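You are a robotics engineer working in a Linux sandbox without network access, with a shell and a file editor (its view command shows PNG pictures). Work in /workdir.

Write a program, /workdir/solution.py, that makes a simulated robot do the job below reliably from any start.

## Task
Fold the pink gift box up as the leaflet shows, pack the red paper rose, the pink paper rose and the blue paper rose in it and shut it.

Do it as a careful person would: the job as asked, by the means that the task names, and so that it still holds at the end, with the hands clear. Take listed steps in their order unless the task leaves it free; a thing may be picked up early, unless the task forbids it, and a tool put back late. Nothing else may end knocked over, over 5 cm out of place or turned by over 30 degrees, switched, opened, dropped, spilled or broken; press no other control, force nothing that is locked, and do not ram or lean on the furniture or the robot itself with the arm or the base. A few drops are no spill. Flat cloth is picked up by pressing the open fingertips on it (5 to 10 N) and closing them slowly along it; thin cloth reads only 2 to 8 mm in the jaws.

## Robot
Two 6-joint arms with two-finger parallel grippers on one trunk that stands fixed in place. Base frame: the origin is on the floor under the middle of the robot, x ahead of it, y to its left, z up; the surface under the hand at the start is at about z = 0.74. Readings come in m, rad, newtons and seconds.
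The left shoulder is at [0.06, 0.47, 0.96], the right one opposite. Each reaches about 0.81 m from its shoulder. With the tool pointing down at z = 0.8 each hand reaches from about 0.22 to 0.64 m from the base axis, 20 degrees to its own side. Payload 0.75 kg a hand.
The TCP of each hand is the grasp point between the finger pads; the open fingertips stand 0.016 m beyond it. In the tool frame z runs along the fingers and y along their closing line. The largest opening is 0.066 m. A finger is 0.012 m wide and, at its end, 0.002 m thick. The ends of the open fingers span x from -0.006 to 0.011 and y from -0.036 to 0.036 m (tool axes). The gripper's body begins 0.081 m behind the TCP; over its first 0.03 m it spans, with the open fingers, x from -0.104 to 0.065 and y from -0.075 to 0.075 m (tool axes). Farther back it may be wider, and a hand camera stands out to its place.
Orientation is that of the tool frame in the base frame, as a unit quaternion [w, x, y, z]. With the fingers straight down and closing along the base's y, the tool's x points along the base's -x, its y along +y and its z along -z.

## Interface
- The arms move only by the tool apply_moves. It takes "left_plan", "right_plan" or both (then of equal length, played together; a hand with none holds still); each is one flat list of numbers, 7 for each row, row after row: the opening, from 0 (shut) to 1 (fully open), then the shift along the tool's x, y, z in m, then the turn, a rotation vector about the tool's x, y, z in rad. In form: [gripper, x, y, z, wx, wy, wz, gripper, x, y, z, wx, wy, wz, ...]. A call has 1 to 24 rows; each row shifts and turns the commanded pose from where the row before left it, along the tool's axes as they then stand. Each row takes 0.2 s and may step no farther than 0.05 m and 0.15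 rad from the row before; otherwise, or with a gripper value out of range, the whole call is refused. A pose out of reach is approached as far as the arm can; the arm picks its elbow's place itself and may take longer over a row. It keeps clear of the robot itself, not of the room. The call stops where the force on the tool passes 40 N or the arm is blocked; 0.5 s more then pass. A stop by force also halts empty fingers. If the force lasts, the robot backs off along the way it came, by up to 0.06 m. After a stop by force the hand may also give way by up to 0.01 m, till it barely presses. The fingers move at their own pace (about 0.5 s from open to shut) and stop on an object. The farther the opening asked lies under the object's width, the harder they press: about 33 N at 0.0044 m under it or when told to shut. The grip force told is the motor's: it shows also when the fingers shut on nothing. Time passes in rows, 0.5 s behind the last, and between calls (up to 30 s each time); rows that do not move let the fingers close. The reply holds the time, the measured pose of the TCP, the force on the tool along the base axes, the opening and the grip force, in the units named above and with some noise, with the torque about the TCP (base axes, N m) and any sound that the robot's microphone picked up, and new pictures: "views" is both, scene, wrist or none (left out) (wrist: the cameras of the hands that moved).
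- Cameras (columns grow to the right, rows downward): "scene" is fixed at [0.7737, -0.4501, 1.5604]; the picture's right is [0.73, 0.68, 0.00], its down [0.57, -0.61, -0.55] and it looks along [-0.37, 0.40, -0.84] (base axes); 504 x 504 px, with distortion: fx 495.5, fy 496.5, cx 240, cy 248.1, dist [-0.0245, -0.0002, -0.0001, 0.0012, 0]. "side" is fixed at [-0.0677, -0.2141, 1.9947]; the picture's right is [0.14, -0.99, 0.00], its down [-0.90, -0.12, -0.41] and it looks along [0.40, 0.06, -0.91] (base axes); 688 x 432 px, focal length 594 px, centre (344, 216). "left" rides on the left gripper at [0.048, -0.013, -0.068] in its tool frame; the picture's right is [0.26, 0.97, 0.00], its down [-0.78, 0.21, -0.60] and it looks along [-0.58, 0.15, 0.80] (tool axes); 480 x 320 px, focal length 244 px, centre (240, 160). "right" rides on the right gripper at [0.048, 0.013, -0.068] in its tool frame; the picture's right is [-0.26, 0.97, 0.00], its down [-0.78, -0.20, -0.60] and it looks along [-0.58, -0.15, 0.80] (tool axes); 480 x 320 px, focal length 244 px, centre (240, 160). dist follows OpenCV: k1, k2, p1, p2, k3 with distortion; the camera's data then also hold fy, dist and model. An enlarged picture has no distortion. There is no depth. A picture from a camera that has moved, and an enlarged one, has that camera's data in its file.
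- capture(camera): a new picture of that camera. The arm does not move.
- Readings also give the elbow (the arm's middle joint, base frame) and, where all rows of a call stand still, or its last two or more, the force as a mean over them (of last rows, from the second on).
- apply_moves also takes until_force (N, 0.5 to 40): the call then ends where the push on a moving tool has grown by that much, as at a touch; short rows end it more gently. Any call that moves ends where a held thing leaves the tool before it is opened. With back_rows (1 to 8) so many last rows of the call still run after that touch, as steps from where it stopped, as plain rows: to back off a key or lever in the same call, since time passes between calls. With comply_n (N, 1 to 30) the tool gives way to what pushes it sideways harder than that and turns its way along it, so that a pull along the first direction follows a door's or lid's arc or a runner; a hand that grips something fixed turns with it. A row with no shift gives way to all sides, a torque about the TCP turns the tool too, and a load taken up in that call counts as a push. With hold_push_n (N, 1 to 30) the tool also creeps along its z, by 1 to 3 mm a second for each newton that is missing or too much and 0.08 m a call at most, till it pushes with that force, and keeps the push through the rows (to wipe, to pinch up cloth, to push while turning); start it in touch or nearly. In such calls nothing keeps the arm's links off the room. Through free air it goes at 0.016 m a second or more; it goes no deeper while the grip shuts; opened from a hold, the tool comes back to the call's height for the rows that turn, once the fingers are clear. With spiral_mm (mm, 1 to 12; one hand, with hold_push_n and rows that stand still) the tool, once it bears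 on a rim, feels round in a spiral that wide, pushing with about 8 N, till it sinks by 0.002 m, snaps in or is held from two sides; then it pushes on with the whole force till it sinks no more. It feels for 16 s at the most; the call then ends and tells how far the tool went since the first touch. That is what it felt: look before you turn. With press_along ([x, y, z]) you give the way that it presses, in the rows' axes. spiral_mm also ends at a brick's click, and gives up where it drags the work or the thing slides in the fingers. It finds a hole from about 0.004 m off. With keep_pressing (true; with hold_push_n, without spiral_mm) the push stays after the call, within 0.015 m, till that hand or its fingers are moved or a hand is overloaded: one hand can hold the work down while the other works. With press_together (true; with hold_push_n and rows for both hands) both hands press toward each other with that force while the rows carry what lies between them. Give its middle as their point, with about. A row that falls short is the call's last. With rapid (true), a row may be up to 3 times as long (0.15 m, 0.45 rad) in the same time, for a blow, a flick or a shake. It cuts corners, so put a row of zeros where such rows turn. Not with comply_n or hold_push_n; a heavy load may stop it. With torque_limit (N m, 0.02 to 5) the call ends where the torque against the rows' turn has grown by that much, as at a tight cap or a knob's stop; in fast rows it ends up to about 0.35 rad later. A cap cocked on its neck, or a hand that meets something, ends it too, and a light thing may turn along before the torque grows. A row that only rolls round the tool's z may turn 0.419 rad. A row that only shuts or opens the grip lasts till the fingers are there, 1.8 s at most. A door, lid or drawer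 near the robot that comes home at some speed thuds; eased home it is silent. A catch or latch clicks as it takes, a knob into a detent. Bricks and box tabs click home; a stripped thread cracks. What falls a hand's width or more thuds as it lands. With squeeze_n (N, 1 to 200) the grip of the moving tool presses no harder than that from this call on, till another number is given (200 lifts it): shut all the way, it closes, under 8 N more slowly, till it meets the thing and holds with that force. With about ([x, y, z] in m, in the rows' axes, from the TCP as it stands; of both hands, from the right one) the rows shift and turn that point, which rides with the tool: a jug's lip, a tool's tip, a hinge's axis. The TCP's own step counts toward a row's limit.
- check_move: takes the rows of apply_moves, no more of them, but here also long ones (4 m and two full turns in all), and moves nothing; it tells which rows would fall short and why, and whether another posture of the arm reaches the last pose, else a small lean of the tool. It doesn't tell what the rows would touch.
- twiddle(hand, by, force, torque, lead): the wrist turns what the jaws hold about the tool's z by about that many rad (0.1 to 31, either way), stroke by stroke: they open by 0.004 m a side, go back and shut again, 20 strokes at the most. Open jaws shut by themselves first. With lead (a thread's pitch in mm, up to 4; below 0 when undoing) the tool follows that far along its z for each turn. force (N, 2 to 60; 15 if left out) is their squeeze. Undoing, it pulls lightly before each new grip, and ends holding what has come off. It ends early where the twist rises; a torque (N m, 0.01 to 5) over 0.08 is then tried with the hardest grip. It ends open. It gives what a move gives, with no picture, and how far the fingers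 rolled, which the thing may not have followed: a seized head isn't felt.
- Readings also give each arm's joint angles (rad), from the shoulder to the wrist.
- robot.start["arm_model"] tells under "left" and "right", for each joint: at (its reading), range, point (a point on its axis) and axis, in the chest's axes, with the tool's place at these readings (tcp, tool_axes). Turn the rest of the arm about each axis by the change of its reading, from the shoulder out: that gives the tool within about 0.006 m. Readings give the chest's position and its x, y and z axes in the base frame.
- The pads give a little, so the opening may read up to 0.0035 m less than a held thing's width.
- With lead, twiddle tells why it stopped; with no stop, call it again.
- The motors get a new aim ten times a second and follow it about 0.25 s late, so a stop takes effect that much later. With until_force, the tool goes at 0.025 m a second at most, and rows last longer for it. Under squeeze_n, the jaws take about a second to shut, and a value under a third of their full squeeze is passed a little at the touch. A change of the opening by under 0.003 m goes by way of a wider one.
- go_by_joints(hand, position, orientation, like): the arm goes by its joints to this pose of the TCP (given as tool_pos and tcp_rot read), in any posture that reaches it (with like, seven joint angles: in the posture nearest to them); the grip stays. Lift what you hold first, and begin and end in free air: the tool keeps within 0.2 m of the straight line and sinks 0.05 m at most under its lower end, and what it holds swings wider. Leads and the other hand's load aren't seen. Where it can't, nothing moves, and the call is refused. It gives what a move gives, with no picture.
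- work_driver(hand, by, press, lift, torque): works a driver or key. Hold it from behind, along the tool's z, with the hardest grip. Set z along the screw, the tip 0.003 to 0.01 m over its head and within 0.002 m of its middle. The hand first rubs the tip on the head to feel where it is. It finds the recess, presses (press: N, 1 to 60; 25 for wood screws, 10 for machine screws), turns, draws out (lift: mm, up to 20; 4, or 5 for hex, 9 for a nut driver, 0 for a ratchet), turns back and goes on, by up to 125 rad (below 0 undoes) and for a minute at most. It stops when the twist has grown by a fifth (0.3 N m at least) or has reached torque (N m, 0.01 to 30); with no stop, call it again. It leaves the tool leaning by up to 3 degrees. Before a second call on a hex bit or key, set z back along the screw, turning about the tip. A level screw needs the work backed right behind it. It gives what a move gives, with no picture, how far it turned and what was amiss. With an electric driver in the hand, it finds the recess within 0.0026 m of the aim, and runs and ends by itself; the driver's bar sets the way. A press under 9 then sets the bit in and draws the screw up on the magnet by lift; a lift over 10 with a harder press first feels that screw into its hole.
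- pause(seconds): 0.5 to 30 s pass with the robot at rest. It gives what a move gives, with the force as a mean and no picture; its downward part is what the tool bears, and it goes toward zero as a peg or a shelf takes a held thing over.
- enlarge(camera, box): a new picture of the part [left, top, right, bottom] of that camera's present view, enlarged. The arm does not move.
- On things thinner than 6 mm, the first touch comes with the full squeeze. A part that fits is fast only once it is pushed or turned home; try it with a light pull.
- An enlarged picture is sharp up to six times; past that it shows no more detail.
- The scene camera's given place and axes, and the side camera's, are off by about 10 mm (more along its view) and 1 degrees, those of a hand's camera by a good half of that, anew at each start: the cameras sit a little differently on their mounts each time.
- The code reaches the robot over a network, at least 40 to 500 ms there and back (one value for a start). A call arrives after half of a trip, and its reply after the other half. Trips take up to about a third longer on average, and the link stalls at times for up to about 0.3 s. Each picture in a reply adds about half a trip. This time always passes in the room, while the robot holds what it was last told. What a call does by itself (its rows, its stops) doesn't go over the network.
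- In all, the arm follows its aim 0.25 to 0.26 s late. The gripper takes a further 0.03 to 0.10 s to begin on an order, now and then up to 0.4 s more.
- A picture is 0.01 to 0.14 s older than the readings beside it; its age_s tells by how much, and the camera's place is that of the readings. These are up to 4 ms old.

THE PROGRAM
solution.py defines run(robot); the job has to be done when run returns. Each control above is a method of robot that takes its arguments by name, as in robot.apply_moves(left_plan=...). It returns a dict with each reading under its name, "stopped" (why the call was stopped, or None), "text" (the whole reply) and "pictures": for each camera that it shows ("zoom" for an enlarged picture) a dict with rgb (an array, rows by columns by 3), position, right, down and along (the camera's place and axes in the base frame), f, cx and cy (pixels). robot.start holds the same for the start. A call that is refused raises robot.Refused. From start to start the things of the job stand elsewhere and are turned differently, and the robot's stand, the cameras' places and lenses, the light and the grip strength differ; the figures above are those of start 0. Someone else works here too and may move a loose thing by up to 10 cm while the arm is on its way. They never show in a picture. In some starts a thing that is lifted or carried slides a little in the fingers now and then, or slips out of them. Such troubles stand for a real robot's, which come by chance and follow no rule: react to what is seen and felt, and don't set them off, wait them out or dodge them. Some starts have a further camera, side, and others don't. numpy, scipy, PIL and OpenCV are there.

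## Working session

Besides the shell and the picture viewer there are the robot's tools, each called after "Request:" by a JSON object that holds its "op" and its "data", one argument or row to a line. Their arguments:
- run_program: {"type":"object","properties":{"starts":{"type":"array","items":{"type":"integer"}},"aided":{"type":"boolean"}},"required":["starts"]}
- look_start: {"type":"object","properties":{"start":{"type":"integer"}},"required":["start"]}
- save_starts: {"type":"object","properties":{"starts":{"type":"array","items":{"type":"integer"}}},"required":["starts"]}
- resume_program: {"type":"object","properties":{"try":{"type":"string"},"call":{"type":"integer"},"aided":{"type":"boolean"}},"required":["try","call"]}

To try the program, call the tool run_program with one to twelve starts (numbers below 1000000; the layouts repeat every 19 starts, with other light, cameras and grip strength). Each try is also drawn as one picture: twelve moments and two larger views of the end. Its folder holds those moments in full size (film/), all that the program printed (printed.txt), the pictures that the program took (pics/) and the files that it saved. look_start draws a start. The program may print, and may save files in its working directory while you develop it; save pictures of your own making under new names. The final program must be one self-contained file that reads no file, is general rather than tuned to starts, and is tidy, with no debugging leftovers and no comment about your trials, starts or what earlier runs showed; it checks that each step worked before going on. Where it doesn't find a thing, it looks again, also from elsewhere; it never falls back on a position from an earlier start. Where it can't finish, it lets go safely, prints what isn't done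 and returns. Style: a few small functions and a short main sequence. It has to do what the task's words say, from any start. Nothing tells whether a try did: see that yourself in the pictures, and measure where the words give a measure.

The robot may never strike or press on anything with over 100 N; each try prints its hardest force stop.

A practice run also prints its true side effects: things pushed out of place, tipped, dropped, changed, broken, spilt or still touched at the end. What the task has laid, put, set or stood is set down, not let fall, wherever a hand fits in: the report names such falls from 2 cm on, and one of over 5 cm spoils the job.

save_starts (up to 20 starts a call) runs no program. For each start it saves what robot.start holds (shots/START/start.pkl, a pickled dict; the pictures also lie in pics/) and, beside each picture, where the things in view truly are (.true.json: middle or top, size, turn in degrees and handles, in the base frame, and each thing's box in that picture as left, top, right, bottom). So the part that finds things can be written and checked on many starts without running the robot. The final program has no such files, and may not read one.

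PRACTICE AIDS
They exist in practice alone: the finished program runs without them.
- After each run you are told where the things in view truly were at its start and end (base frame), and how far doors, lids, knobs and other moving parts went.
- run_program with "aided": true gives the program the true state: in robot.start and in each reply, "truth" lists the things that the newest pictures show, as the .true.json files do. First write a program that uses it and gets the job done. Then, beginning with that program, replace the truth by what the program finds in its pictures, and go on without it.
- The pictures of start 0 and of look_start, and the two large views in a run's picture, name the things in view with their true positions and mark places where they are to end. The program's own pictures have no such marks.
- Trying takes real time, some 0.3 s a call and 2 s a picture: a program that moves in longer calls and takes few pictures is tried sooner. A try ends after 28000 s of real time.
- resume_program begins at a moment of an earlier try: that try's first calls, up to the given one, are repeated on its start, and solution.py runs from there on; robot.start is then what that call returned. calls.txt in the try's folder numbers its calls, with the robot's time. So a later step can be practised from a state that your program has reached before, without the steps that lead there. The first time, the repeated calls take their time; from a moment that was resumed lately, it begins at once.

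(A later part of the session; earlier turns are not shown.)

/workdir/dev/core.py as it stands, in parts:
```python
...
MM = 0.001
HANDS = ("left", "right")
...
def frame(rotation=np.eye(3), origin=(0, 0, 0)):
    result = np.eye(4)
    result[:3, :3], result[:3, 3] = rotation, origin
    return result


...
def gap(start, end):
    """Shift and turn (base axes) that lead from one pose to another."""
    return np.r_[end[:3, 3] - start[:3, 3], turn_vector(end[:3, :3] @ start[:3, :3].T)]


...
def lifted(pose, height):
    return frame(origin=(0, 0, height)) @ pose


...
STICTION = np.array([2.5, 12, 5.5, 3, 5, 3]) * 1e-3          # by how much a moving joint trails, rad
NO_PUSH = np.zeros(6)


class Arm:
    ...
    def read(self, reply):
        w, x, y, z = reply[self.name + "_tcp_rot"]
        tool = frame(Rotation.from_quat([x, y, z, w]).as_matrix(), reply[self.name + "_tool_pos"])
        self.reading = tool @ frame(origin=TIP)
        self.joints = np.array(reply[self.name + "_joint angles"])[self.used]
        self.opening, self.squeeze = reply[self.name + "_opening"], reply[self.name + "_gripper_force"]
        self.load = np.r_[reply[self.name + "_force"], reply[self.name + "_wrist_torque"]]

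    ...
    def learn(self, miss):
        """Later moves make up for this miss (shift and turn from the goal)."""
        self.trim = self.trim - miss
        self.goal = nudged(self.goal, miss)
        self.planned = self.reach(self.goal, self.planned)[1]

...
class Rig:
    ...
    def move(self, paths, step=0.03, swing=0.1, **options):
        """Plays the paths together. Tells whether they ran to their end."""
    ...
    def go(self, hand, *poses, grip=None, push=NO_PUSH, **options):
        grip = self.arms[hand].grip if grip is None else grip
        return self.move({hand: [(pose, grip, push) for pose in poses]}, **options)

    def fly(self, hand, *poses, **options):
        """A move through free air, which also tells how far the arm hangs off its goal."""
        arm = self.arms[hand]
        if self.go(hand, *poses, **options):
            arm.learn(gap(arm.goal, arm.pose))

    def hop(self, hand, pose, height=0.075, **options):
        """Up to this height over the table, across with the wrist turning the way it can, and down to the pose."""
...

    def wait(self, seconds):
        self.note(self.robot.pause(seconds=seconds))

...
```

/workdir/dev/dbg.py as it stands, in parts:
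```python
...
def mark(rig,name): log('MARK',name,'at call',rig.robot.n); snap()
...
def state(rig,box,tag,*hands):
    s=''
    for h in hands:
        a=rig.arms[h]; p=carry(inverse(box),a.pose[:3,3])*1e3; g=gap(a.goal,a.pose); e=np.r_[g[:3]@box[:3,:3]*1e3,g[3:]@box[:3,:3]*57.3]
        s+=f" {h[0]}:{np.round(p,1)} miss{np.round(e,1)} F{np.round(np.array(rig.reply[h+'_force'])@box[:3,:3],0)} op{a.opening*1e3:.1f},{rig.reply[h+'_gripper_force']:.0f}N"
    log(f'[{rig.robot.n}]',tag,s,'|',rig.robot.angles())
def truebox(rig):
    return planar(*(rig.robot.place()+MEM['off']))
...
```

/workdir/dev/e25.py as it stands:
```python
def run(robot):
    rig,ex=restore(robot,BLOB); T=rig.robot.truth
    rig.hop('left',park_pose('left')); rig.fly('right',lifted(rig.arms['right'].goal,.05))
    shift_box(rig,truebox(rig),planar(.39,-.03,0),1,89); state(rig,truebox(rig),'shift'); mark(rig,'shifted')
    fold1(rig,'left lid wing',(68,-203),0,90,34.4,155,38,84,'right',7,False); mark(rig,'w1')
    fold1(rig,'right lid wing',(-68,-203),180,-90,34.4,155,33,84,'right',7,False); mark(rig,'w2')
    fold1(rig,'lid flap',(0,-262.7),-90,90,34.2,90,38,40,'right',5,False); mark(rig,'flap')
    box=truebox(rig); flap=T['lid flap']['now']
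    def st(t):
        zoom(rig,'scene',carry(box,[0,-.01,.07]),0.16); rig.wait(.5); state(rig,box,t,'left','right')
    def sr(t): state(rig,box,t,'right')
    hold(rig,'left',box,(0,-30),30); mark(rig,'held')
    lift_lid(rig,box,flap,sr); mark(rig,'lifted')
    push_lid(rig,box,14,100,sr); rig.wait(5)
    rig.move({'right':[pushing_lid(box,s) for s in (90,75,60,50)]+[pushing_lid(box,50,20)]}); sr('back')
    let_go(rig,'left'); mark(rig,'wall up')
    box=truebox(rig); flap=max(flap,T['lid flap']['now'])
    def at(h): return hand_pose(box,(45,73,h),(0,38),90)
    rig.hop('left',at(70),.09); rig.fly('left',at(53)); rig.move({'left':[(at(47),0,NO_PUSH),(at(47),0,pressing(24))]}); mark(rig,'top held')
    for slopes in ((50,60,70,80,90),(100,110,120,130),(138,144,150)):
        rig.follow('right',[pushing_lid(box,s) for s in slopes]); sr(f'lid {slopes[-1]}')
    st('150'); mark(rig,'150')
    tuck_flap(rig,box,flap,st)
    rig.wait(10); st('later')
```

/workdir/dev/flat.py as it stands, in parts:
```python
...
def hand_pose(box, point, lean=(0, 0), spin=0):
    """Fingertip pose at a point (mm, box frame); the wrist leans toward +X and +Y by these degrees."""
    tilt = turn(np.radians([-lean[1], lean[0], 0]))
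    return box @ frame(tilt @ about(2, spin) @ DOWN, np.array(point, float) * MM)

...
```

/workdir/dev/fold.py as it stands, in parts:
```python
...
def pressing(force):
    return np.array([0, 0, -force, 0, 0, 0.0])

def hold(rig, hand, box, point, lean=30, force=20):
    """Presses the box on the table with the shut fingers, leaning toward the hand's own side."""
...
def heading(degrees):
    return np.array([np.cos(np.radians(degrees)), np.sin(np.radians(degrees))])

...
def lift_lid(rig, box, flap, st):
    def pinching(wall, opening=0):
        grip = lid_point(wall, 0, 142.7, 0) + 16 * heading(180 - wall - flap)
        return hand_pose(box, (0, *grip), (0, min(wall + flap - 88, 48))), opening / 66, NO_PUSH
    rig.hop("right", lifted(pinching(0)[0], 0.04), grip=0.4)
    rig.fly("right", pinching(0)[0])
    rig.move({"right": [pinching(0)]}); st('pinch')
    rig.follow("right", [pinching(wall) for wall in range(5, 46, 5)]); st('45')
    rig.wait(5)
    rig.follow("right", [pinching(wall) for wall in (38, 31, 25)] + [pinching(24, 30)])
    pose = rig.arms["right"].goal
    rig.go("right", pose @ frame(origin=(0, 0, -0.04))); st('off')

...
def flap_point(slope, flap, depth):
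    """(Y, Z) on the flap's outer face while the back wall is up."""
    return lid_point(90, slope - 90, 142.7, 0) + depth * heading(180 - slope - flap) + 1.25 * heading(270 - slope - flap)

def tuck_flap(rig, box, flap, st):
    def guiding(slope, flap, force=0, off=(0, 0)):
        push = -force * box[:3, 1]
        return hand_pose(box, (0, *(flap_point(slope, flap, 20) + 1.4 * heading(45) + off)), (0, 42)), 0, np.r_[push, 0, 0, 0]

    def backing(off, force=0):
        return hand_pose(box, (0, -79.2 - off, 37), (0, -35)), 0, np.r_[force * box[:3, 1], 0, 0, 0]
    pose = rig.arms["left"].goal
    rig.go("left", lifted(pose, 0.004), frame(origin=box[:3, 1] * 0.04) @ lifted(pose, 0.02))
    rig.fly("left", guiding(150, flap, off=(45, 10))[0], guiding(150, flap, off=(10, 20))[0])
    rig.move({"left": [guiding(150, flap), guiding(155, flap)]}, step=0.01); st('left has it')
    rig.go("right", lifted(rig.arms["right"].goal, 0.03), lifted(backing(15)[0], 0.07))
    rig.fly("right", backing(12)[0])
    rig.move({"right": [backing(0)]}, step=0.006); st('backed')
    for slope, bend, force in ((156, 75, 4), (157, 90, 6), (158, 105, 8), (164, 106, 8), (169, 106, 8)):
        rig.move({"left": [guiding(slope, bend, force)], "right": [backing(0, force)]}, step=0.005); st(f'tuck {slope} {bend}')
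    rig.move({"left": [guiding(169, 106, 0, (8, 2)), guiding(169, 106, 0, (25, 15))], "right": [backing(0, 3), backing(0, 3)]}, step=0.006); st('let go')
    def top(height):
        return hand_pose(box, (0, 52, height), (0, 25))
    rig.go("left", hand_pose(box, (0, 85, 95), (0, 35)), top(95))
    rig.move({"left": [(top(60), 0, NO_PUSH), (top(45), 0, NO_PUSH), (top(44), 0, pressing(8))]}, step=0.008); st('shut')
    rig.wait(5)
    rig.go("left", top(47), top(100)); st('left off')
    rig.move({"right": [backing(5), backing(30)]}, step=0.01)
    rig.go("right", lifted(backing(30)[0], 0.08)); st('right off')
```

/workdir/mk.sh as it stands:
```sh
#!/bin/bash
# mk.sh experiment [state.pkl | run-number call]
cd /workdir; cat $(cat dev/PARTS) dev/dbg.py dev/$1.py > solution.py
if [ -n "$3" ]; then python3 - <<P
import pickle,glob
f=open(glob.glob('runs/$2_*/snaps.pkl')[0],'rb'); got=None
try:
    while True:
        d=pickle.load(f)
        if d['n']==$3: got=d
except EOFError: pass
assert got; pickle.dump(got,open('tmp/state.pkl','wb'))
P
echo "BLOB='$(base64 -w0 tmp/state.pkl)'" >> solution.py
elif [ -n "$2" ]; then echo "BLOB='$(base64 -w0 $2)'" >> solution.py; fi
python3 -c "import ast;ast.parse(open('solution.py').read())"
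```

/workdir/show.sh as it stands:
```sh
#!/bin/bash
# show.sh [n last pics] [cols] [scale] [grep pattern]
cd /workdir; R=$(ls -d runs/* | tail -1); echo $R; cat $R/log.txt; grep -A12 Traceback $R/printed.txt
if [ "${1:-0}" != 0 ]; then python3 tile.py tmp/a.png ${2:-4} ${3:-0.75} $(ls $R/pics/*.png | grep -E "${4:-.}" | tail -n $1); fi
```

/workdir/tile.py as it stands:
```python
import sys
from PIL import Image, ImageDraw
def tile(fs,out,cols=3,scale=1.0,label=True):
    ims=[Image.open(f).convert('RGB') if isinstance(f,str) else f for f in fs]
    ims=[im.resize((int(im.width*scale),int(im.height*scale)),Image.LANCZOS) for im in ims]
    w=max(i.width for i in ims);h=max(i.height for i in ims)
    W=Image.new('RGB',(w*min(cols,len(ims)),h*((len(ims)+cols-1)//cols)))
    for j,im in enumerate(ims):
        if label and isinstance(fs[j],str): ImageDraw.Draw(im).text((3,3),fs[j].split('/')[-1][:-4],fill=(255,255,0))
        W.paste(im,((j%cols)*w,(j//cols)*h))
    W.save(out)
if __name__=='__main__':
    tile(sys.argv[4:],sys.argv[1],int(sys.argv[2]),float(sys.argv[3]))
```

```bash
cd /workdir; ./show.sh 15 5 0.55 zoom | grep -v "close -2" | sed 's/Ls=[0-9. ]*//; s/Rs=[0-9. ]*//; s/[LR][FB]=[0-9. ]*//g; s/fw=[0-9. ]*//; s/wt=[0-9. ]*//; s/iw=[0-9. ]*//; s/  */ /g' | cut -c1-250
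```

```text
runs/059_start1
[332] shift | box=[0.381, -0.024, 0.741],-179.0,0
MARK shifted at call 332
 angle 0.2
[341] press [-27.1 2.6] [36.8 -0.1] miss [-1. -2. 0.] -0.2 F [-12. -6. 27.] op 63.9 0N a= [0.2] [0.381, -0.024] -179.0
[345] close -1.2 [-25.8 2.6] [32.5 2. ] miss [ 3. -2. 0.] -0.6 F [ 8. 6. 22.] op 58.3 16N a= [3.5] [0.383, -0.024] -179.0
[346] at 3 -1 reach 26.0 [-25.9 2.7] [32.4 2.8] miss [ 3. -2. 1.] -0.6 F [10. 7. 21.] op 58.3 16N a= [4.7] [0.383, -0.024] -179.0
[347] at 9 3 reach 26.1 [-25.9 2.8] [32.3 6.2] miss [ 3. -2. 0.] -0.5 F [10. 7. 20.] op 58.3 15N a= [10.0] [0.383, -0.024] -179.0
[348] at 15 6 reach 26.2 [-26. 2.7] [31.1 9.6] miss [ 3. -2. 0.] -0.7 F [11. 6. 21.] op 57.5 14N a= [16.2] [0.383, -0.024] -179.0
[349] at 27 13 reach 25.7 [-26.6 3. ] [28.4 15.9] miss [ 2. -3. 0.] -0.2 F [11. 7. 20.] op 56.5 10N a= [27.1] [0.383, -0.024] -179.0
[350] at 45 23 reach 25.7 [-24.8 3.3] [24.6 24.4] miss [ 1. -3. 0.] 0.2 F [10. 6. 20.] op 53.7 7N a= [44.2] [0.383, -0.025] -180.0
[351] at 69 37 reach 25.6 [-19.2 3.8] [15.2 29.3] miss [-1. -5. -1.] 0.9 F [ 7. 5. 16.] op 42.8 0N a= [23.0] [0.381, -0.025] 179.0
[352] off [-16.3 49.8] [48.9 49.6] miss [ 3. 0. -3.] 0.2 F [-5. -3. 1.] op 65.3 0N a= [23.0] [0.38, -0.026] 179.0
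 angle 23.0
[361] press [-30. 2.3] [35.9 1.3] miss [ 1. -3. -0.] -0.2 F [-4. -3. 19.] op 65.9 1N a= [23.0] [0.38, -0.025] 179.0
[362] close -1.1 [-30.4 2.6] [30.4 1.6] miss [ 2. -3. 0.] -0.2 F [ 0. 0. 23.] op 60.8 6N a= [23.4] [0.382, -0.025] 179.0
[363] close -1.1 [-30.3 2.6] [30.1 1.8] miss [ 2. -3. 0.] -0.3 F [ 4. 3. 21.] op 60.4 6N a= [23.7] [0.382, -0.025] 179.0
[364] at 155 38 reach 31.1 [-8. 4.2] [ 4.1 13.8] miss [ 5. -6. 1.] -0.3 F [4. 2. 6.] op 15.4 2N a= [105.9] [0.376, -0.024] 175.0
[364] top 155 38 [-8. 4.2] [ 4.1 13.8] miss [ 5. -6. 1.] -0.3 F [4. 2. 6.] op 15.4 2N a= [105.9] [0.376, -0.024] 175.0
[366] off [-6.4 51.4] [59.3 51. ] miss [ 3. 0. -1.] 0.3 F [-5. -3. 1.] op 65.8 0N a= [61.6] [0.373, -0.024] 175.0
 angle 61.6
[375] press [-44.8 2.7] [21. 1.9] miss [-0. -0. 0.] -0.4 F [ 2. 0. 20.] op 65.8 0N a= [61.6] [0.373, -0.024] 175.0
[376] close -1.1 [-44.6 2.6] [14.2 1.8] miss [1. 0. 0.] -0.3 F [ 5. 4. 20.] op 58.8 0N a= [61.6] [0.374, -0.023] 175.0
[377] at 155 23 reach 46.0 [-42.7 3.2] [-21. 12.4] miss [-5. -3. -0.] 0.3 F [ 1. 2. 20.] op 23.6 0N a= [154.7] [0.37, -0.027] 174.0
[377] top 155 23 [-42.7 3.2] [-21. 12.4] miss [-5. -3. -0.] 0.3 F [ 1. 2. 20.] op 23.6 0N a= [154.7] [0.37, -0.027] 174.0
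[379] off [-40. 49.5] [26. 48.7] miss [-4. 1. -3.] 0.7 F [-4. -4. 2.] op 66.1 0N a= [90.6] [0.368, -0.027] 174.0
 angle 90.6
MARK w1 at call 384
 angle 0.8
[393] press [-26. 2.4] [39.7 -0.1] miss [1. 1. 0.] -0.4 F [ 1. 4. 22.] op 65.8 0N a= [0.8] [0.368, -0.026] 174.0
[397] close -1.2 [-24.6 2.6] [33.5 1.6] miss [3. 1. 0.] -0.2 F [ 3. 1. 21.] op 58.2 15N a= [3.2] [0.367, -0.026] 174.0
[398] at 4 -1 reach 25.8 [-24.8 2.7] [33.4 2.5] miss [3. 1. 0.] -0.5 F [ 4. 2. 20.] op 58.2 15N a= [4.7] [0.367, -0.026] 174.0
[399] at 10 3 reach 26.0 [-24.7 2.9] [32.9 6.1] miss [3. 1. 0.] -0.4 F [ 3. 2. 20.] op 57.7 14N a= [10.4] [0.367, -0.026] 174.0
[400] at 16 6 reach 25.6 [-24.8 2.5] [32.5 9. ] miss [ 3. 1. -0.] -0.3 F [ 4. 3. 22.] op 57.6 12N a= [15.8] [0.367, -0.026] 174.0
[401] at 27 13 reach 25.8 [-24.6 2.8] [30. 16.] miss [3. 1. 0.] -0.6 F [ 4. 4. 21.] op 56.2 12N a= [27.7] [0.367, -0.026] 174.0
[402] at 45 23 reach 25.6 [-21. 2.9] [23.2 22.5] miss [ 4. 1. -1.] -0.6 F [ 4. 5. 21.] op 48.4 0N a= [11.2] [0.368, -0.026] 174.0
[403] off [-27.5 51.4] [38.4 51.7] miss [-2. -7. -1.] -0.3 F [-2. -4. -3.] op 65.9 0N a= [11.2] [0.37, -0.025] 174.0
 angle 11.2
[412] press [-25.9 2.5] [39.9 1.3] miss [1. 2. 0.] -0.0 F [ 2. 3. 18.] op 65.8 0N a= [11.2] [0.371, -0.024] 174.0
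[413] close -1.1 [-26.1 2.7] [32.7 1.5] miss [2. 2. 0.] 0.1 F [ 1. 4. 17.] op 58.8 4N a= [11.3] [0.369, -0.024] 174.0
[414] close -1.1 [-26.1 2.6] [32.4 1.8] miss [3. 2. 0.] -0.3 F [ 4. 4. 22.] op 58.6 9N a= [11.9] [0.369, -0.024] 174.0
[415] at 77 34 reach 27.0 [-16.8 3.2] [17.9 27.4] miss [ 7. 2. -1.] -1.1 F [ 6. 5. 23.] op 42.4 0N a= [27.8] [0.37, -0.023] 175.0
[415] top 77 34 [-16.8 3.2] [17.9 27.4] miss [ 7. 2. -1.] -1.1 F [ 6. 5. 23.] op 42.4 0N a= [27.8] [0.37, -0.023] 175.0
[417] off [-25.1 52.3] [41.1 52.8] miss [-2. -6. 0.] -0.4 F [-4. -4. -2.] op 66.2 0N a= [27.8] [0.372, -0.021] 175.0
 angle 27.8
[426] press [-29.5 2.6] [35.9 1.7] miss [1. 2. 0.] -0.2 F [ 3. 4. 22.] op 65.4 0N a= [27.8] [0.373, -0.021] 175.0
[427] close -1.1 [-30.2 2.5] [30.3 1.6] miss [1. 2. 0.] -0.2 F [ 2. 5. 20.] op 60.5 0N a= [27.8] [0.372, -0.021] 175.0
[428] at 155 33 reach 33.4 [-25.1 3. ] [-12.9 11.3] miss [ 7. 1. -0.] -1.4 F [ 8. 5. 24.] op 14.7 0N a= [143.0] [0.372, -0.02] 175.0
[428] top 155 33 [-25.1 3. ] [-12.9 11.3] miss [ 7. 1. -0.] -1.4 F [ 8. 5. 24.] op 14.7 0N a= [143.0] [0.372, -0.02] 175.0
[430] off [-31. 51.7] [34.8 51.9] miss [-3. -6. -1.] -0.2 F [-3. -4. -2.] op 65.8 0N a= [83.9] [0.376, -0.018] 175.0
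 angle 83.9
[439] press [-43.3 2.8] [22.4 1.7] miss [1. 2. 0.] -0.1 F [ 2. 3. 17.] op 65.7 0N a= [83.9] [0.376, -0.018] 175.0
[440] close -1.1 [-41.3 2.8] [3.7 2.2] miss [7. 3. 0.] -0.4 F [ 7. 5. 22.] op 45.0 0N a= [83.8] [0.372, -0.018] 175.0
[441] at 155 23 reach 46.0 [-41. 2.8] [-20.2 12.2] miss [ 7. 3. -0.] -1.0 F [ 4. -0. 23.] op 22.8 0N a= [153.0] [0.372, -0.018] 175.0
[441] top 155 23 [-41. 2.8] [-20.2 12.2] miss [ 7. 3. -0.] -1.0 F [ 4. -0. 23.] op 22.8 0N a= [153.0] [0.372, -0.018] 175.0
[443] off [-46.4 52.7] [19.7 53. ] miss [-4. -5. 0.] -0.3 F [-4. -4. -3.] op 66.1 0N a= [90.8] [0.378, -0.017] 175.0
 angle 90.8
MARK w2 at call 448
 angle 1.4
[457] press [-23.3 2.8] [42.8 0.3] miss [ 4. -2. 1.] -0.4 F [ 5. -6. 29.] op 66.1 0N a= [1.4] [0.378, -0.017] 175.0
[461] close -1.2 [-22.8 2.2] [33.9 1.3] miss [ 7. -1. -0.] -0.3 F [ 6. -7. 27.] op 56.7 15N a= [3.9] [0.379, -0.02] 175.0
[462] at 4 -1 reach 24.6 [-22.9 2.3] [33.6 2. ] miss [ 7. -1. -0.] -0.3 F [ 6. -7. 26.] op 56.5 16N a= [4.9] [0.379, -0.02] 175.0
[463] at 10 3 reach 24.6 [-22.8 2.3] [33.5 5.6] miss [ 7. -1. -0.] -0.5 F [ 7. -6. 25.] op 56.4 15N a= [11.0] [0.379, -0.02] 175.0
[464] at 16 6 reach 24.6 [-22.7 2.4] [32.5 9. ] miss [ 7. -2. -0.] -0.5 F [ 7. -7. 26.] op 55.6 14N a= [16.7] [0.379, -0.02] 175.0
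[465] at 28 13 reach 24.1 [-22.6 2.5] [30.1 15.6] miss [ 7. -1. -0.] -0.8 F [ 8. -7. 27.] op 54.3 16N a= [28.6] [0.379, -0.02] 175.0
[466] at 46 24 reach 24.1 [-22.9 2.8] [24.1 24.2] miss [ 7. -1. -0.] -0.9 F [ 8. -8. 28.] op 51.6 6N a= [46.3] [0.379, -0.02] 175.0
[467] at 69 38 reach 23.7 [-20.6 3.1] [14. 31.3] miss [ 8. -1. -0.] -1.2 F [ 9. -7. 29.] op 44.6 7N a= [67.4] [0.379, -0.019] 175.0
[467] top 69 38 [-20.6 3.1] [14. 31.3] miss [ 8. -1. -0.] -1.2 F [ 9. -7. 29.] op 44.6 7N a= [67.4] [0.379, -0.019] 175.0
[469] off [-11.7 49.7] [54.4 50.2] miss [-4. 3. -3.] -0.4 F [-4. 4. -3.] op 66.1 0N a= [35.7] [0.384, 0.002] 175.0
 angle 35.7
[478] press [-32.4 2.6] [33.7 1.1] miss [ 2. -2. 0.] 0.2 F [-0. -1. 15.] op 66.1 0N a= [35.7] [0.384, 0.003] 175.0
[479] close -1.1 [-32.1 2.3] [29. 1.] miss [ 3. -2. -0.] 0.2 F [ 3. -2. 18.] op 61.1 1N a= [35.7] [0.384, 0.002] 175.0
[480] at 90 25 reach 36.2 [-32.5 2.8] [ 7.9 22.4] miss [ 3. -2. -0.] -0.4 F [ 5. -4. 22.] op 44.9 0N a= [87.5] [0.384, 0.001] 175.0
[480] top 90 25 [-32.5 2.8] [ 7.9 22.4] miss [ 3. -2. -0.] -0.4 F [ 5. -4. 22.] op 44.9 0N a= [87.5] [0.384, 0.001] 175.0
[482] off [-38.7 52.3] [27.2 52.3] miss [-4. 4. -0.] -0.0 F [-4. 4. -4.] op 65.9 0N a= [48.4] [0.385, 0.002] 175.0
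 angle 48.4
MARK flap at call 487
MARK held at call 491
[495] pinch r:[ 10. -287.9 12. ] miss[ 10. -14.6 -1.2 -0.2 -0.4 -2.5] F[ -4. -20. 8.] op0.2,26N | bw=0.9 lid=-1.1 Lw=90.4 Rw=90.8 fl=16.9 box=[0.394, 0.009, 0.741],176.0,0
[496] 45 r:[ -1.5 -188.7 140.1] miss[-1.5 18.5 -8.7 0.4 0.3 0.7] F[-3. -4. 0.] op0.2,26N | bw=0.8 lid=-1.0 Lw=90.4 Rw=90.8 box=[0.394, 0.009, 0.741],176.0,0
[499] off r:[ -1. -243.1 127. ] miss[-1. 19.1 -3.8 0.2 0.3 1.2] F[-0. 0. -4.] op30.0,0N | bw=0.8 lid=-1.0 Lw=90.4 Rw=90.8 fl=29.8 box=[0.394, 0.009, 0.741],176.0,0
MARK lifted at call 499
[502] lid 38 r:[ -18.9 -217.6 88.2] miss[ 1.1 5. -7.8 -0.1 -0.2 -0.3] F[-1. -0. -4.] op0.2,26N | bw=0.8 lid=-0.9 Rw=90.8 fl=29.8 box=[0.394, 0.009, 0.741],176.0,0
[503] lid 68 r:[ -19.1 -142.2 138.6] miss[ 0.9 8.1 -16.1 -0.3 0.4 0.3] F[-3. -3. -0.] op0.2,26N | bw=0.8 lid=-0.9 Lw=90.4 Rw=90.8 box=[0.394, 0.009, 0.741],176.0,0
[504] lid 98 r:[-16. -59. 142.3] miss[ 4. 6.4 -26.2 -1. 0.2 0.1] F[-4. -5. -0.] op0.2,26N | bw=0.8 lid=-0.9 Lw=90.4 Rw=90.8 box=[0.394, 0.008, 0.741],176.0,0
[506] back r:[ -17.9 -208.4 103.9] miss[ 2.1 4.5 -7.4 -0.3 -0.4 -0.1] F[-0. 1. 1.] op0.2,26N | bw=0.8 lid=-0.9 Lw=90.4 Rw=90.8 fl=29.7 box=[0.394, 0.008, 0.741],176.0,0
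MARK wall up at call 507
MARK top held at call 511
[512] lid 90 r:[-18.5 -77.7 143.8] miss[ 1.5 8.8 -25.5 -0.8 0.5 0.2] F[-4. -4. -0.] op0.2,26N | bw=-0.8 Lw=90.4 Rw=90.8 fl=29.7 box=[0.392, 0.01, 0.743],176.0,1
[513] lid 130 r:[-18.2 2.9 106.7] miss[ 1.8 5.2 -34.3 -0.9 0.4 0. ] F[-4. -7. 0.] op0.2,26N | bw=-0.8 Rw=90.8 box=[0.392, 0.01, 0.743],176.0,1
[514] lid 150 r:[-18.3 26.9 70.8] miss[ 1.7 1. -37.4 -1.2 0.2 0. ] F[-4. -7. 1.] op0.2,25N | bw=-0.8 box=[0.392, 0.01, 0.743],176.0,1
[516] 150 l:[44.9 73.8 48.6] miss[-0.1 0.8 1.6 -0.3 -0.2 0. ] F[ 3. -1. 18.] op0.2,24N r:[-18.1 27.2 70.7] miss[ 1.9 1.3 -37.5 -1.3 0.1 0. ] F[-3. -7. 0.] op0.2,26N | bw=-0.8 box=[0.392, 0.01, 0.743],176.0,1
MARK 150 at call 516
[521] left has it l:[ 9.2 72.4 111.8] miss[ 9.2 -0.2 12.6 -1.1 -0.5 1.7] F[ 1. 2. 12.] op0.2,24N r:[-14.3 17.2 55. ] miss[ 5.7 -8.6 -53.2 -3.3 1. -0.9] F[-1. -3. -9.] op0.2,25N | Rw=90.8 box=[0.392, 0.01, 0.742],176.0,0
 call 522 STOPPED stopped in row 6 (right hand): the force on the tool passed its limit at 40 N (the readings are from after the stop); the commanded pose is now the measured one
[526] backed l:[ 1.6 73.3 99.9] miss[ 1.6 0.6 0.7 0. -0. 0.4] F[-2. 1. -0.] op0.2,24N r:[ -1. -78.4 37.8] miss[-1. 0.8 0.8 0.1 0.1 0.2] F[-4. -4. 2.] op0.2,0N | Lw=90.3 Rw=90.8 box=[0.392, 0.01, 0.742],176.0,0
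[529] tuck 156 75 l:[-6.5 55.4 98.8] miss[ -6.5 -13. 9.8 -0.6 -0.6 -0.8] F[-3. 3. 2.] op0.2,24N r:[ -9.6 -70.1 38.5] miss[-9.6 9.1 1.5 0.1 -0.1 0.8] F[-2. -2. 1.] op0.2,0N | Lw=90.3 Rw=90.8 box=[0.392, 0.01, 0.742],176.0,0
[532] tuck 157 90 l:[-10.9 45.3 94.4] miss[-10.9 -19.5 10.8 -1. -0.7 -1.5] F[-3. 2. 2.] op0.2,24N r:[-12.3 -65.4 40.2] miss[-12.3 13.8 3.2 0.6 -0.2 1. ] F[-3. -4. 2.] op0.2,0N | Lw=90.3 Rw=90.8 box=[0.392, 0.01, 0.742],176.0,0
[535] tuck 158 105 l:[-14.9 34.3 91.6] miss[-14.9 -26.2 12.1 -1.4 -0.9 -2.3] F[-4. 2. 1.] op0.2,24N r:[-17.9 -60.7 40.2] miss[-17.9 18.5 3.2 0.6 -0.3 1.7] F[-2. -2. 0.] op0.2,0N | Lw=90.3 Rw=90.8 box=[0.392, 0.01, 0.742],176.0,0
[538] tuck 164 106 l:[-15.1 37.9 77. ] miss[-15.1 -25. 11.9 -1.2 -0.9 -2.4] F[ 1. -0. 2.] op0.2,24N r:[-17.7 -60.4 40.3] miss[-17.7 18.8 3.3 0.7 -0.4 1.8] F[-1. -2. 1.] op0.2,0N | Lw=90.3 Rw=90.8 box=[0.392, 0.01, 0.742],176.0,0
[541] tuck 169 106 l:[-15.2 38.3 64.6] miss[-15.2 -25.8 11.7 -1.1 -0.8 -2.2] F[ 1. -1. 2.] op0.2,24N r:[-17.5 -60.2 40.6] miss[-17.5 19. 3.6 0.7 -0.4 1.8] F[-0. -1. 1.] op0.2,0N | Lw=90.3 Rw=90.8 box=[0.392, 0.01, 0.742],176.0,0
[544] let go l:[ 2. 87.4 73.9] miss[ 2. -1.7 6. -0.4 -0.5 -0. ] F[ 4. -3. -5.] op0.2,24N r:[ -6.1 -69.5 39.9] miss[-6.1 9.7 2.9 0.5 -0.4 0.7] F[2. 2. 1.] op0.2,0N | Lw=90.3 Rw=90.8 box=[0.392, 0.01, 0.742],176.0,0
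[548] shut l:[ 0. 51.6 47.2] miss[ 0. -0.4 3.2 0.2 -0.7 -0.2] F[ 1. -0. 2.] op0.2,24N r:[ -6.3 -70. 39.1] miss[-6.3 9.2 2.1 0.4 -0.3 0.6] F[1. 1. 0.] op0.2,0N | Lw=90.3 Rw=90.8 box=[0.392, 0.01, 0.742],176.0,0
[552] left off l:[ 1.2 50.6 103. ] miss[ 1.2 -1.4 3. 0.1 -0.4 0.3] F[ 1. -1. -4.] op0.2,24N r:[ -6.9 -70.5 38.6] miss[-6.9 8.7 1.6 0.2 -0.3 0.6] F[1. 0. 1.] op0.2,0N | Lw=90.3 Rw=90.8 box=[0.392, 0.01, 0.742],176.0,0
[556] right off l:[ 1.9 50.1 104.7] miss[ 1.9 -1.9 4.7 0.1 -0.6 0.3] F[ 1. -1. -3.] op0.2,23N r:[ -0.9 -110.3 118. ] miss[-0.9 -1.1 1. 0. 0.3 -0.2] F[ 1. 1. -3.] op0.2,0N | Lw=90.3 Rw=90.8 box=[0.392, 0.01, 0.742],176.0,0
[559] later l:[ 2.8 49.4 108. ] miss[ 2.8 -2.6 8. -0.1 -0.8 0.2] F[ 2. -2. -2.] op0.2,24N r:[ 0.4 -109.4 121.8] miss[ 0.4 -0.2 4.8 0.4 -0. -0.2] F[ 2. 1. -2.] op0.2,0N | Lw=90.3 Rw=90.8 box=[0.392, 0.01, 0.742],176.0,0
```

View /workdir/tmp/a.png

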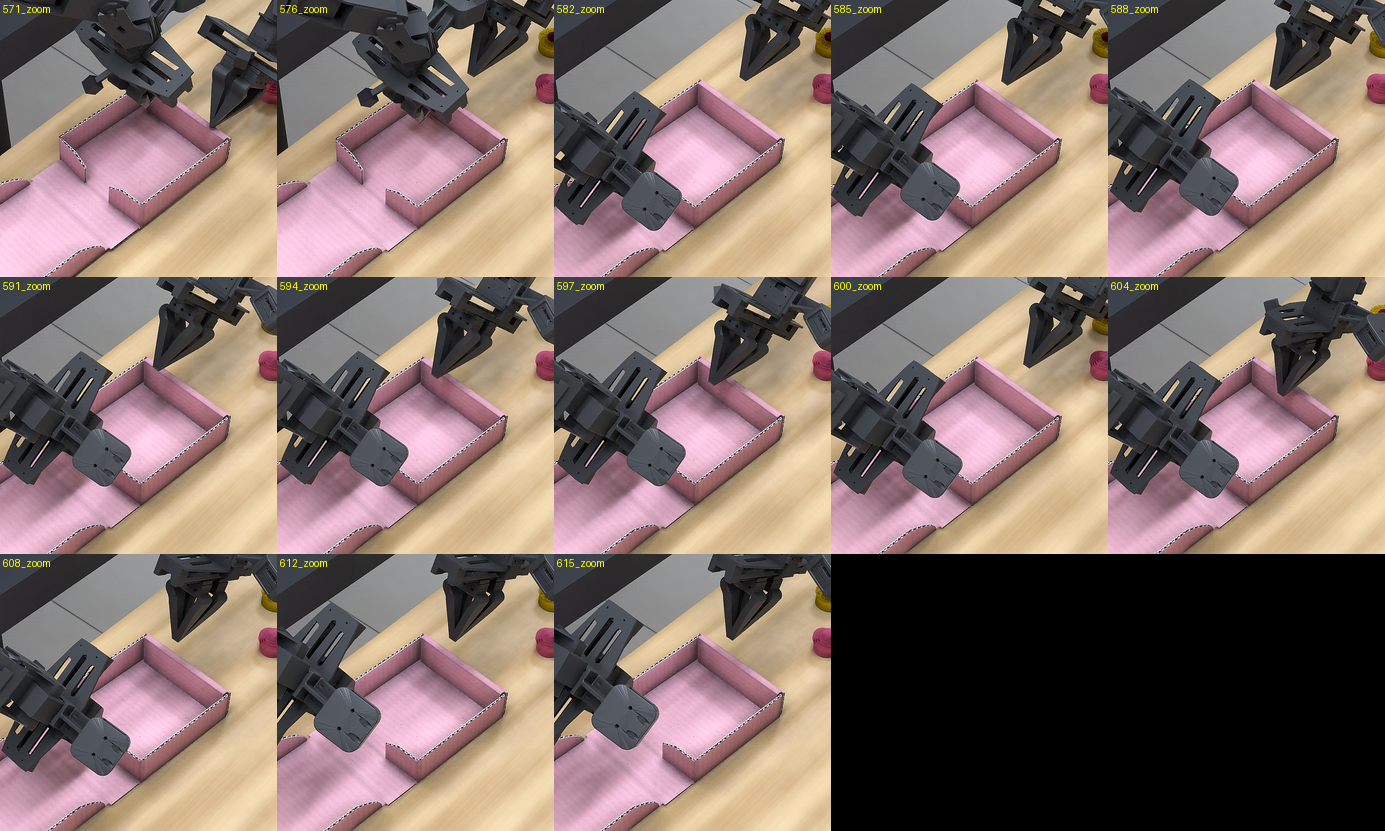

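```bash
cd /workdir && python3 - <<'EOF'
s=open('/workdir/dev/core.py').read()
s=s.replace('''        self.trim = self.trim - miss
''','''        trim = np.clip(self.trim - miss, -MOST_TRIM, MOST_TRIM)
        miss, self.trim = self.trim - trim, trim
''')
s=s.replace("NO_PUSH = np.zeros(6)\n","MOST_TRIM = np.repeat([0.008, 0.02], 3)\nNO_PUSH = np.zeros(6)\n")
s=s.replace('''    def wait(self, seconds):''','''    def insist(self, poses, leads, tolerance=0.003, rounds=4):
        """Brings the hands to these poses against a force that yields: each aim leads its hand by as much as that lags."""
        for _ in range(rounds):
            self.move({hand: [(frame(origin=leads[hand]) @ pose, self.arms[hand].grip, NO_PUSH)] for hand, pose in poses.items()},
                      step=0.008)
            lags = {hand: gap(self.arms[hand].pose, pose)[:3] for hand, pose in poses.items()}
            for hand, lag in lags.items():
                leads[hand] = np.clip(leads[hand] + lag, -0.035, 0.035)
            if np.linalg.norm(list(lags.values()), axis=1).max() < tolerance:
                break

    def wait(self, seconds):''')
open('/workdir/dev/core.py','w').write(s)
s=open('/workdir/dev/fold.py').read()
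s=s.replace('''    rig.hop("right", lifted(pinching(0)[0], 0.04), grip=0.4)
''','''    rig.hop("right", pinching(0)[0] @ frame(origin=(0, 0, -0.035)), grip=0.4)
''')
a=s.index('def tuck_flap(')
s=s[:a]+'''def tuck_flap(rig, box, flap, st):
    def guiding(slope, flap, off=(0, 0)):
        return hand_pose(box, (0, *(flap_point(slope, flap, 22) + 1.4 * heading(45) + off)), (0, 42))

    def backing(off=0):
        return hand_pose(box, (0, -79.2 - off, 37), (0, -35))

    def top(height):
        return hand_pose(box, (0, 52, height), (0, 25))
    pose = rig.arms["left"].goal
    rig.go("left", lifted(pose, 0.004), frame(origin=box[:3, 1] * 0.05) @ lifted(pose, 0.02))
    rig.fly("left", guiding(150, flap, (60, 20)), guiding(150, flap, (10, 25)))
    rig.go("left", guiding(150, flap), guiding(155, flap), step=0.01); st('left has it')
    rig.go("right", lifted(rig.arms["right"].goal, 0.03), lifted(backing(15), 0.07))
    rig.fly("right", backing(12))
    leads = {hand: np.zeros(3) for hand in HANDS}
    for slope, bend, tolerance in ((155, flap, 3), (156, 72, 4), (157, 88, 4), (158, 104, 1.5), (164, 104, 2), (169, 104, 2)):
        rig.insist({"left": guiding(slope, bend), "right": backing()}, leads, tolerance * MM, 6); st(f'tuck {slope} {bend} {np.round(leads["left"]*1e3)} {np.round(leads["right"]*1e3)}')
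    rig.move({"left": [(guiding(169, 104, off), 0, NO_PUSH) for off in ((5, 1), (25, 15))], "right": [(backing(), 0, NO_PUSH)] * 2}, step=0.006); st('let go')
    rig.go("left", hand_pose(box, (0, 85, 95), (0, 35)), top(95))
    rig.move({"left": [(top(60), 0, NO_PUSH), (top(45), 0, NO_PUSH), (top(44), 0, pressing(8))]}, step=0.008); st('shut')
    rig.wait(5)
    rig.go("left", top(47), top(100)); st('left off')
    rig.go("right", backing(5), backing(30), step=0.01)
    rig.go("right", lifted(backing(30), 0.08)); st('right off')
'''
open('/workdir/dev/fold.py','w').write(s)
e=open('/workdir/dev/e25.py').read().split('\n')
e=e[:2]+["    state(rig,truebox(rig),'start','left','right')"]+e[4:]
e='\n'.join(e).replace("hold(rig,'left',box,(0,-30),30); mark(rig,'held')","hold(rig,'left',box,(0,-30),30); rig.wait(.5); state(rig,box,'held','left'); box=truebox(rig); mark(rig,'held')").replace("mark(rig,'top held')","box=truebox(rig); mark(rig,'top held')").replace("    tuck_flap(","    box=truebox(rig); tuck_flap(")
open('/workdir/dev/e26.py','w').write(e)
EOF
cat > sum.sh <<'EOF'
#!/bin/bash
# shortens a log on stdin
sed 's/Ls=[0-9. ]*//; s/Rs=[0-9. ]*//; s/[LR][FB]=[0-9. ]*//g; s/fw=[0-9. ]*//; s/wt=[0-9. ]*//; s/iw=[0-9. ]*//; s/  */ /g; s/miss\[ *\([-0-9.]* *[-0-9.]* *[-0-9.]*\)[^]]*\]/m[\1]/g' | cut -c1-250
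EOF
chmod +x sum.sh; ./mk.sh e26 059 487 && python3 dry.py 1 | tail -3
```

```text
dry ok
```

Request:
{"op": "resume_program", "data": {
  "try": "059_start1",
  "call": 487,
  "aided": true
}}

```text
start 1: the program ran to its end; ended at 1006 s after 96 calls; force stops 1, the hardest at 40 N; side effects: none; picture: runs/060_start1/film.png
truly, at the start (base frame, m): pink gift box middle [0.354, -0.061, 0.741], turned 171.0 degrees; paper rose middle [0.533, 0.154, 0.753], turned -14.0 degrees; pink gift box inside top [0.354, -0.063, 0.743], turned 171.0 degrees; paper rose middle [0.345, 0.172, 0.754], turned 61.0 degrees; paper rose middle [0.631, 0.075, 0.754], turned 99.0 degrees; glue applicator middle [0.52, 0.275, 0.804], turned -90.0 degrees; fringed pompom middle [0.39, 0.3, 0.751], turned 90.0 degrees; pink gift box inner wall middle [0.378, 0.084, 0.741], turned to 0.0 degrees (shut 90.0, open 0.0); pink gift box wall top middle [0.374, 0.06, 0.741], turned to 0.0 degrees (shut 90.0, open 0.0); pink gift box back wall middle [0.338, -0.158, 0.741], turned to -0.0 degrees (shut 90.0, open 0.0); pink gift box right back ear middle [0.247, -0.143, 0.741], turned to 0.0 degrees (shut 90.0, open 0.0); pink gift box front wall middle [0.37, 0.036, 0.741], turned to -0.0 degrees (shut 90.0, open 0.0); pink gift box right front ear middle [0.278, 0.052, 0.741], turned to -0.0 degrees (shut 90.0, open 0.0); pink gift box right side middle [0.262, -0.047, 0.741], turned to -0.0 degrees (shut 90.0, open 0.0); pink gift box left back ear middle [0.43, -0.173, 0.741], turned to 0.0 degrees (shut 90.0, open 0.0); pink gift box lid middle [0.324, -0.25, 0.741], turned to 0.0 degrees (shut 90.0, open 0.0)
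truly, at the end (base frame, m): pink gift box middle [0.4, 0.087, 0.741], turned 172.0 degrees; paper rose middle [0.533, 0.154, 0.753], turned -14.0 degrees; pink gift box inside top [0.4, 0.086, 0.743], turned 172.0 degrees; paper rose middle [0.441, 0.219, 0.754], turned 61.0 degrees; paper rose middle [0.631, 0.075, 0.754], turned 99.0 degrees; pink gift box lid middle [0.384, -0.031, 0.831], turned to 62.1 degrees (shut 90.0, open 0.0); pink gift box lid flap middle [0.385, -0.023, 0.914], turned to 48.6 degrees (shut 90.0, open 0.0); pink gift box left lid wing middle [0.453, -0.024, 0.835], turned to 90.6 degrees (shut 90.0, open 0.0); pink gift box wall top middle [0.41, 0.16, 0.785], turned to 89.0 degrees (shut 90.0, open 0.0); pink gift box inner wall middle [0.41, 0.156, 0.763], turned to 90.0 degrees (shut 90.0, open 0.0); pink gift box left side middle [0.472, 0.078, 0.763], turned to 89.2 degrees (shut 90.0, open 0.0); pink gift box front wall middle [0.411, 0.164, 0.763], turned to 89.3 degrees (shut 90.0, open 0.0); pink gift box right side middle [0.33, 0.097, 0.763], turned to 91.3 degrees (shut 90.0, open 0.0); pink gift box left back ear middle [0.439, 0.013, 0.763], turned to 102.4 degrees (shut 90.0, open 0.0); pink gift box back wall middle [0.387, -0.008, 0.751], turned to 24.8 degrees (shut 90.0, open 0.0); pink gift box right back ear middle [0.344, 0.027, 0.762], turned to 102.7 degrees (shut 90.0, open 0.0)
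truly, parts that move: pink gift box inner wall turns from 90 (shut) to 0 (open) degrees: 0 at the start, 0 to 90 on the way, 90 at the end; pink gift box wall top turns from 90 (shut) to 0 (open) degrees: 0 at the start, 0 to 89.6 on the way, 89 at the end; pink gift box back wall turns from 90 (shut) to 0 (open) degrees: -0 at the start, -0.6 to 44.7 on the way, 24.8 at the end; pink gift box right back ear turns from 90 (shut) to 0 (open) degrees: 0 at the start, 0 to 172 on the way, 102.7 at the end; pink gift box front wall turns from 90 (shut) to 0 (open) degrees: -0 at the start, -0 to 89.4 on the way, 89.3 at the end; pink gift box right front ear turns from 90 (shut) to 0 (open) degrees: -0 at the start, -0 to -0 on the way, -0 at the end; pink gift box right side turns from 90 (shut) to 0 (open) degrees: -0 at the start, -0 to 91.5 on the way, 91.3 at the end; pink gift box left back ear turns from 90 (shut) to 0 (open) degrees: 0 at the start, 0 to 171.5 on the way, 102.4 at the end
```

```bash
cd /workdir; ./show.sh 15 5 0.55 zoom | grep -v -E "close -|\] at |\] press" | ./sum.sh
```

```text
runs/060_start1
[487] start l:[-117.6 292.2 234.4] m[-1.1 1.7 -3.9] F[-0. -0. 0.] op39.2,0N r:[ -50.4 -272.8 127.1] m[-0.2 -0.8 -0.6] F[ 4. 3. -2.] op65.9,0N | Lw=90.4 Rw=90.8 fl=48.4 box=[0.385, 0.002, 0.742],175.0,0
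 angle 90.4
MARK w1 at call 492
 angle 90.8
MARK w2 at call 496
 angle 48.4
MARK flap at call 501
[506] held l:[ 1. -31.7 5.2] m[1. -1.7 2.2] F[-4. 6. 17.] op0.0,24N | Lw=90.4 Rw=90.8 fl=48.4 box=[0.386, 0.001, 0.741],175.0,0
MARK held at call 506
 call 509 STOPPED stopped in row 2 (right hand): the force on the tool passed its limit at 40 N (the readings are from after the stop); the commanded pose is now the measured one
[510] pinch r:[ -0.6 -275.7 10.2] m[-0.6 -2.4 -3.] F[-3. -3. 2.] op0.0,24N | Lw=90.4 Rw=90.8 fl=55.5 box=[0.389, 0.004, 0.741],175.0,0
[511] 45 r:[ -0.2 -211.2 143.9] m[-0.2 -4. -5.] F[-4. -5. -1.] op0.0,24N | bw=28.5 lid=14.0 Rw=90.8 fl=61.5 box=[0.39, 0.007, 0.742],176.0,0
[514] off r:[ -2.8 -264.7 128.1] m[-2.8 -2.5 -2.7] F[-0. -0. -3.] op30.3,0N | bw=6.8 lid=-1.9 Rw=90.8 fl=48.4 box=[0.391, 0.013, 0.741],175.0,0
MARK lifted at call 514
[517] lid 38 r:[ -17.2 -224.8 93.6] m[2.8 -2.1 -2.4] F[ 0. -1. -4.] op0.1,26N | bw=25.4 lid=8.2 Rw=90.8 fl=48.8 box=[0.392, 0.015, 0.742],175.0,0
[518] lid 68 r:[ -16.8 -155.4 150.8] m[3.2 -5.1 -3.9] F[-4. -5. 1.] op0.1,26N | bw=44.7 lid=14.9 Lw=90.4 Rw=90.8 fl=48.8 box=[0.394, 0.029, 0.741],173.0,0
[519] lid 98 r:[-12.2 -72.1 164.8] m[7.8 -6.7 -3.6] F[-2. -6. 2.] op0.1,26N | bw=32.6 lid=57.6 Lw=90.4 Rw=90.7 fl=48.7 box=[0.397, 0.045, 0.741],172.0,0
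[521] back r:[ -17.6 -214.2 111.4] m[2.4 -1.3 0.2] F[1. 1. 3.] op0.1,26N | bw=16.4 lid=28.8 Lw=90.3 Rw=90.7 fl=48.5 box=[0.397, 0.044, 0.741],171.0,0
MARK wall up at call 522
MARK top held at call 526
[527] lid 90 r:[-15.6 -91.5 161.8] m[4.4 -4.9 -7.5] F[-4. -7. 1.] op0.1,26N | bw=16.1 lid=69.1 Lw=90.3 Rw=90.7 fl=48.5 box=[0.396, 0.045, 0.741],171.0,0
[528] lid 130 r:[-16. -5.7 134.6] m[4. -3.4 -6.5] F[-3. -7. 1.] op0.1,26N | lid=83.1 Lw=99.9 Rw=107.0 fl=48.5 box=[0.396, 0.045, 0.741],171.0,0
[529] lid 150 r:[-16.2 21.8 98.3] m[3.8 -4. -9.8] F[ -4. -11. 2.] op0.1,25N | lid=100.8 Lw=99.7 Rw=104.4 fl=48.5 box=[0.396, 0.045, 0.742],171.0,0
[531] 150 l:[46. 75.5 47.3] m[1. 2.5 0.3] F[ 1. 1. 14.] op0.0,24N r:[-16.2 22.2 98.4] m[3.8 -3.7 -9.8] F[ -5. -10. 0.] op0.1,26N | lid=100.8 Lw=99.7 Rw=103.1 fl=48.5 box=[0.396, 0.045, 0.742],171.0,0
MARK 150 at call 531
[536] left has it l:[ 1.5 71.3 105.8] m[1.5 -3.2 7.3] F[1. 0. 2.] op0.0,24N r:[-13.7 21.2 95.6] m[5.3 -4.9 -12.6] F[-2. -5. 0.] op0.1,26N | lid=107.8 Lw=98.4 Rw=100.6 fl=48.5 box=[0.396, 0.051, 0.741],171.0,0
[542] tuck 155 48.5 [-1. 4. -8.] [3. 3. 4.] l:[ 0.3 73.9 100.1] m[1.3 -3.4 7.9] F[-1. -1. 2.] op0.0,24N r:[ -0. -78.5 36.7] m[-2.3 -3. -3.5] F[-3. -4. 1.] op0.1,26N | bw=25.1 lid=69.5 Lw=90.6 Rw=90.8 fl=48.6 box=[0.399, 0.083, 0.741],171.0,0
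[545] tuck 156 72 [ 1. 3. -6.] [4. 3. 5.] l:[-1.2 70.8 85.9] m[0.1 -3.3 5.9] F[-2. 0. 2.] op0.0,24N r:[ -0.6 -78.9 36.2] m[-2.9 -3. -4.4] F[-2. -1. -1.] op0.1,26N | bw=25.4 lid=69.2 Lw=90.6 Rw=90.8 box=[0.399, 0.083, 0.741],171.0,0
[548] tuck 157 88 [-1. 5. -7.] [4. 1. 4.] l:[ 2. 65. 82.7] m[2. -4.6 6.7] F[-4. 1. 2.] op0.0,24N r:[ -0.5 -77.8 37.9] m[-3.6 -1.7 -3.7] F[-1. 0. -2.] op0.1,26N | bw=25.8 lid=68.6 Lw=90.6 Rw=90.8 box=[0.399, 0.083, 0.741],171.0,0
[555] tuck 158 104 [ 0. 5. -7.] [4. 3. 5.] l:[ 1.4 61.1 77.9] m[0.5 -5. 7.2] F[-2. 1. 1.] op0.0,24N r:[ 0.3 -78. 38.3] m[-2.8 -2.8 -4.6] F[-2. -3. 0.] op0.1,26N | bw=26.4 lid=66.8 Lw=90.6 Rw=90.8 box=[0.4, 0.086, 0.741],172.0,0
[561] tuck 164 104 [-0. 4. -5.] [1. 3. 4.] l:[-0.1 63. 65. ] m[1.2 -3.7 5.6] F[ 1. -0. -4.] op0.0,23N r:[ -0.9 -80.2 35.6] m[-0.5 -3. -4.1] F[ 3. 3. -3.] op0.1,26N | bw=26.3 lid=65.8 Lw=90.6 Rw=90.8 box=[0.4, 0.086, 0.741],172.0,0
[565] tuck 169 104 [-2. 6. -8.] [3. 3. 4.] l:[ 1.3 64.2 51.3] m[2.6 -5.9 7.3] F[ 1. -0. 2.] op0.0,24N r:[ 0.2 -78.8 38.1] m[-2.1 -3.1 -3.8] F[-2. -3. -1.] op0.1,26N | bw=26.5 lid=65.7 Lw=90.6 Rw=90.8 box=[0.4, 0.087, 0.741],172.0,0
[568] let go l:[ 0.8 84.7 71.9] m[0.8 -5. 6.] F[ 5. -2. -4.] op0.0,24N r:[ -0.2 -81. 34.7] m[-0.2 -1.8 -2.3] F[1. 1. 2.] op0.1,25N | bw=26.1 lid=64.9 Lw=90.6 Rw=90.8 box=[0.4, 0.087, 0.741],172.0,0
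[572] shut l:[-2.7 47. 47.4] m[-2.7 -5. 3.4] F[-2. 0. 2.] op0.0,24N r:[ -0.3 -81.8 33.7] m[-0.3 -2.6 -3.3] F[-0. -0. 2.] op0.1,26N | bw=26.0 lid=64.7 Lw=90.6 Rw=90.8 box=[0.4, 0.087, 0.741],172.0,0
[576] left off l:[ -2.7 46.8 104.3] m[-2.7 -5.2 4.3] F[ 1. -1. -3.] op0.0,24N r:[ -0.7 -82.5 32.3] m[-0.7 -3.3 -4.7] F[-0. -1. 1.] op0.1,26N | bw=26.0 lid=64.5 Lw=90.6 Rw=90.8 box=[0.4, 0.087, 0.741],172.0,0
[580] right off l:[ -1.7 46.7 106.2] m[-1.7 -5.3 6.2] F[ 1. -1. -2.] op0.0,24N r:[ -1.9 -111.1 112.2] m[-1.9 -1.9 -4.8] F[-0. 0. -4.] op0.1,26N | bw=24.8 lid=62.1 Lw=90.6 Rw=90.8 fl=48.6 box=[0.4, 0.087, 0.741],172.0,0
[583] later l:[ -0.4 46.2 109.7] m[-0.4 -5.8 9.7] F[ 1. -1. -2.] op0.0,24N r:[ -0.3 -109.7 116.2] m[-0.3 -0.5 -0.8] F[ 1. -0. -3.] op0.1,26N | bw=24.8 lid=62.1 Lw=90.6 Rw=90.8 fl=48.6 box=[0.4, 0.087, 0.741],172.0,0
```

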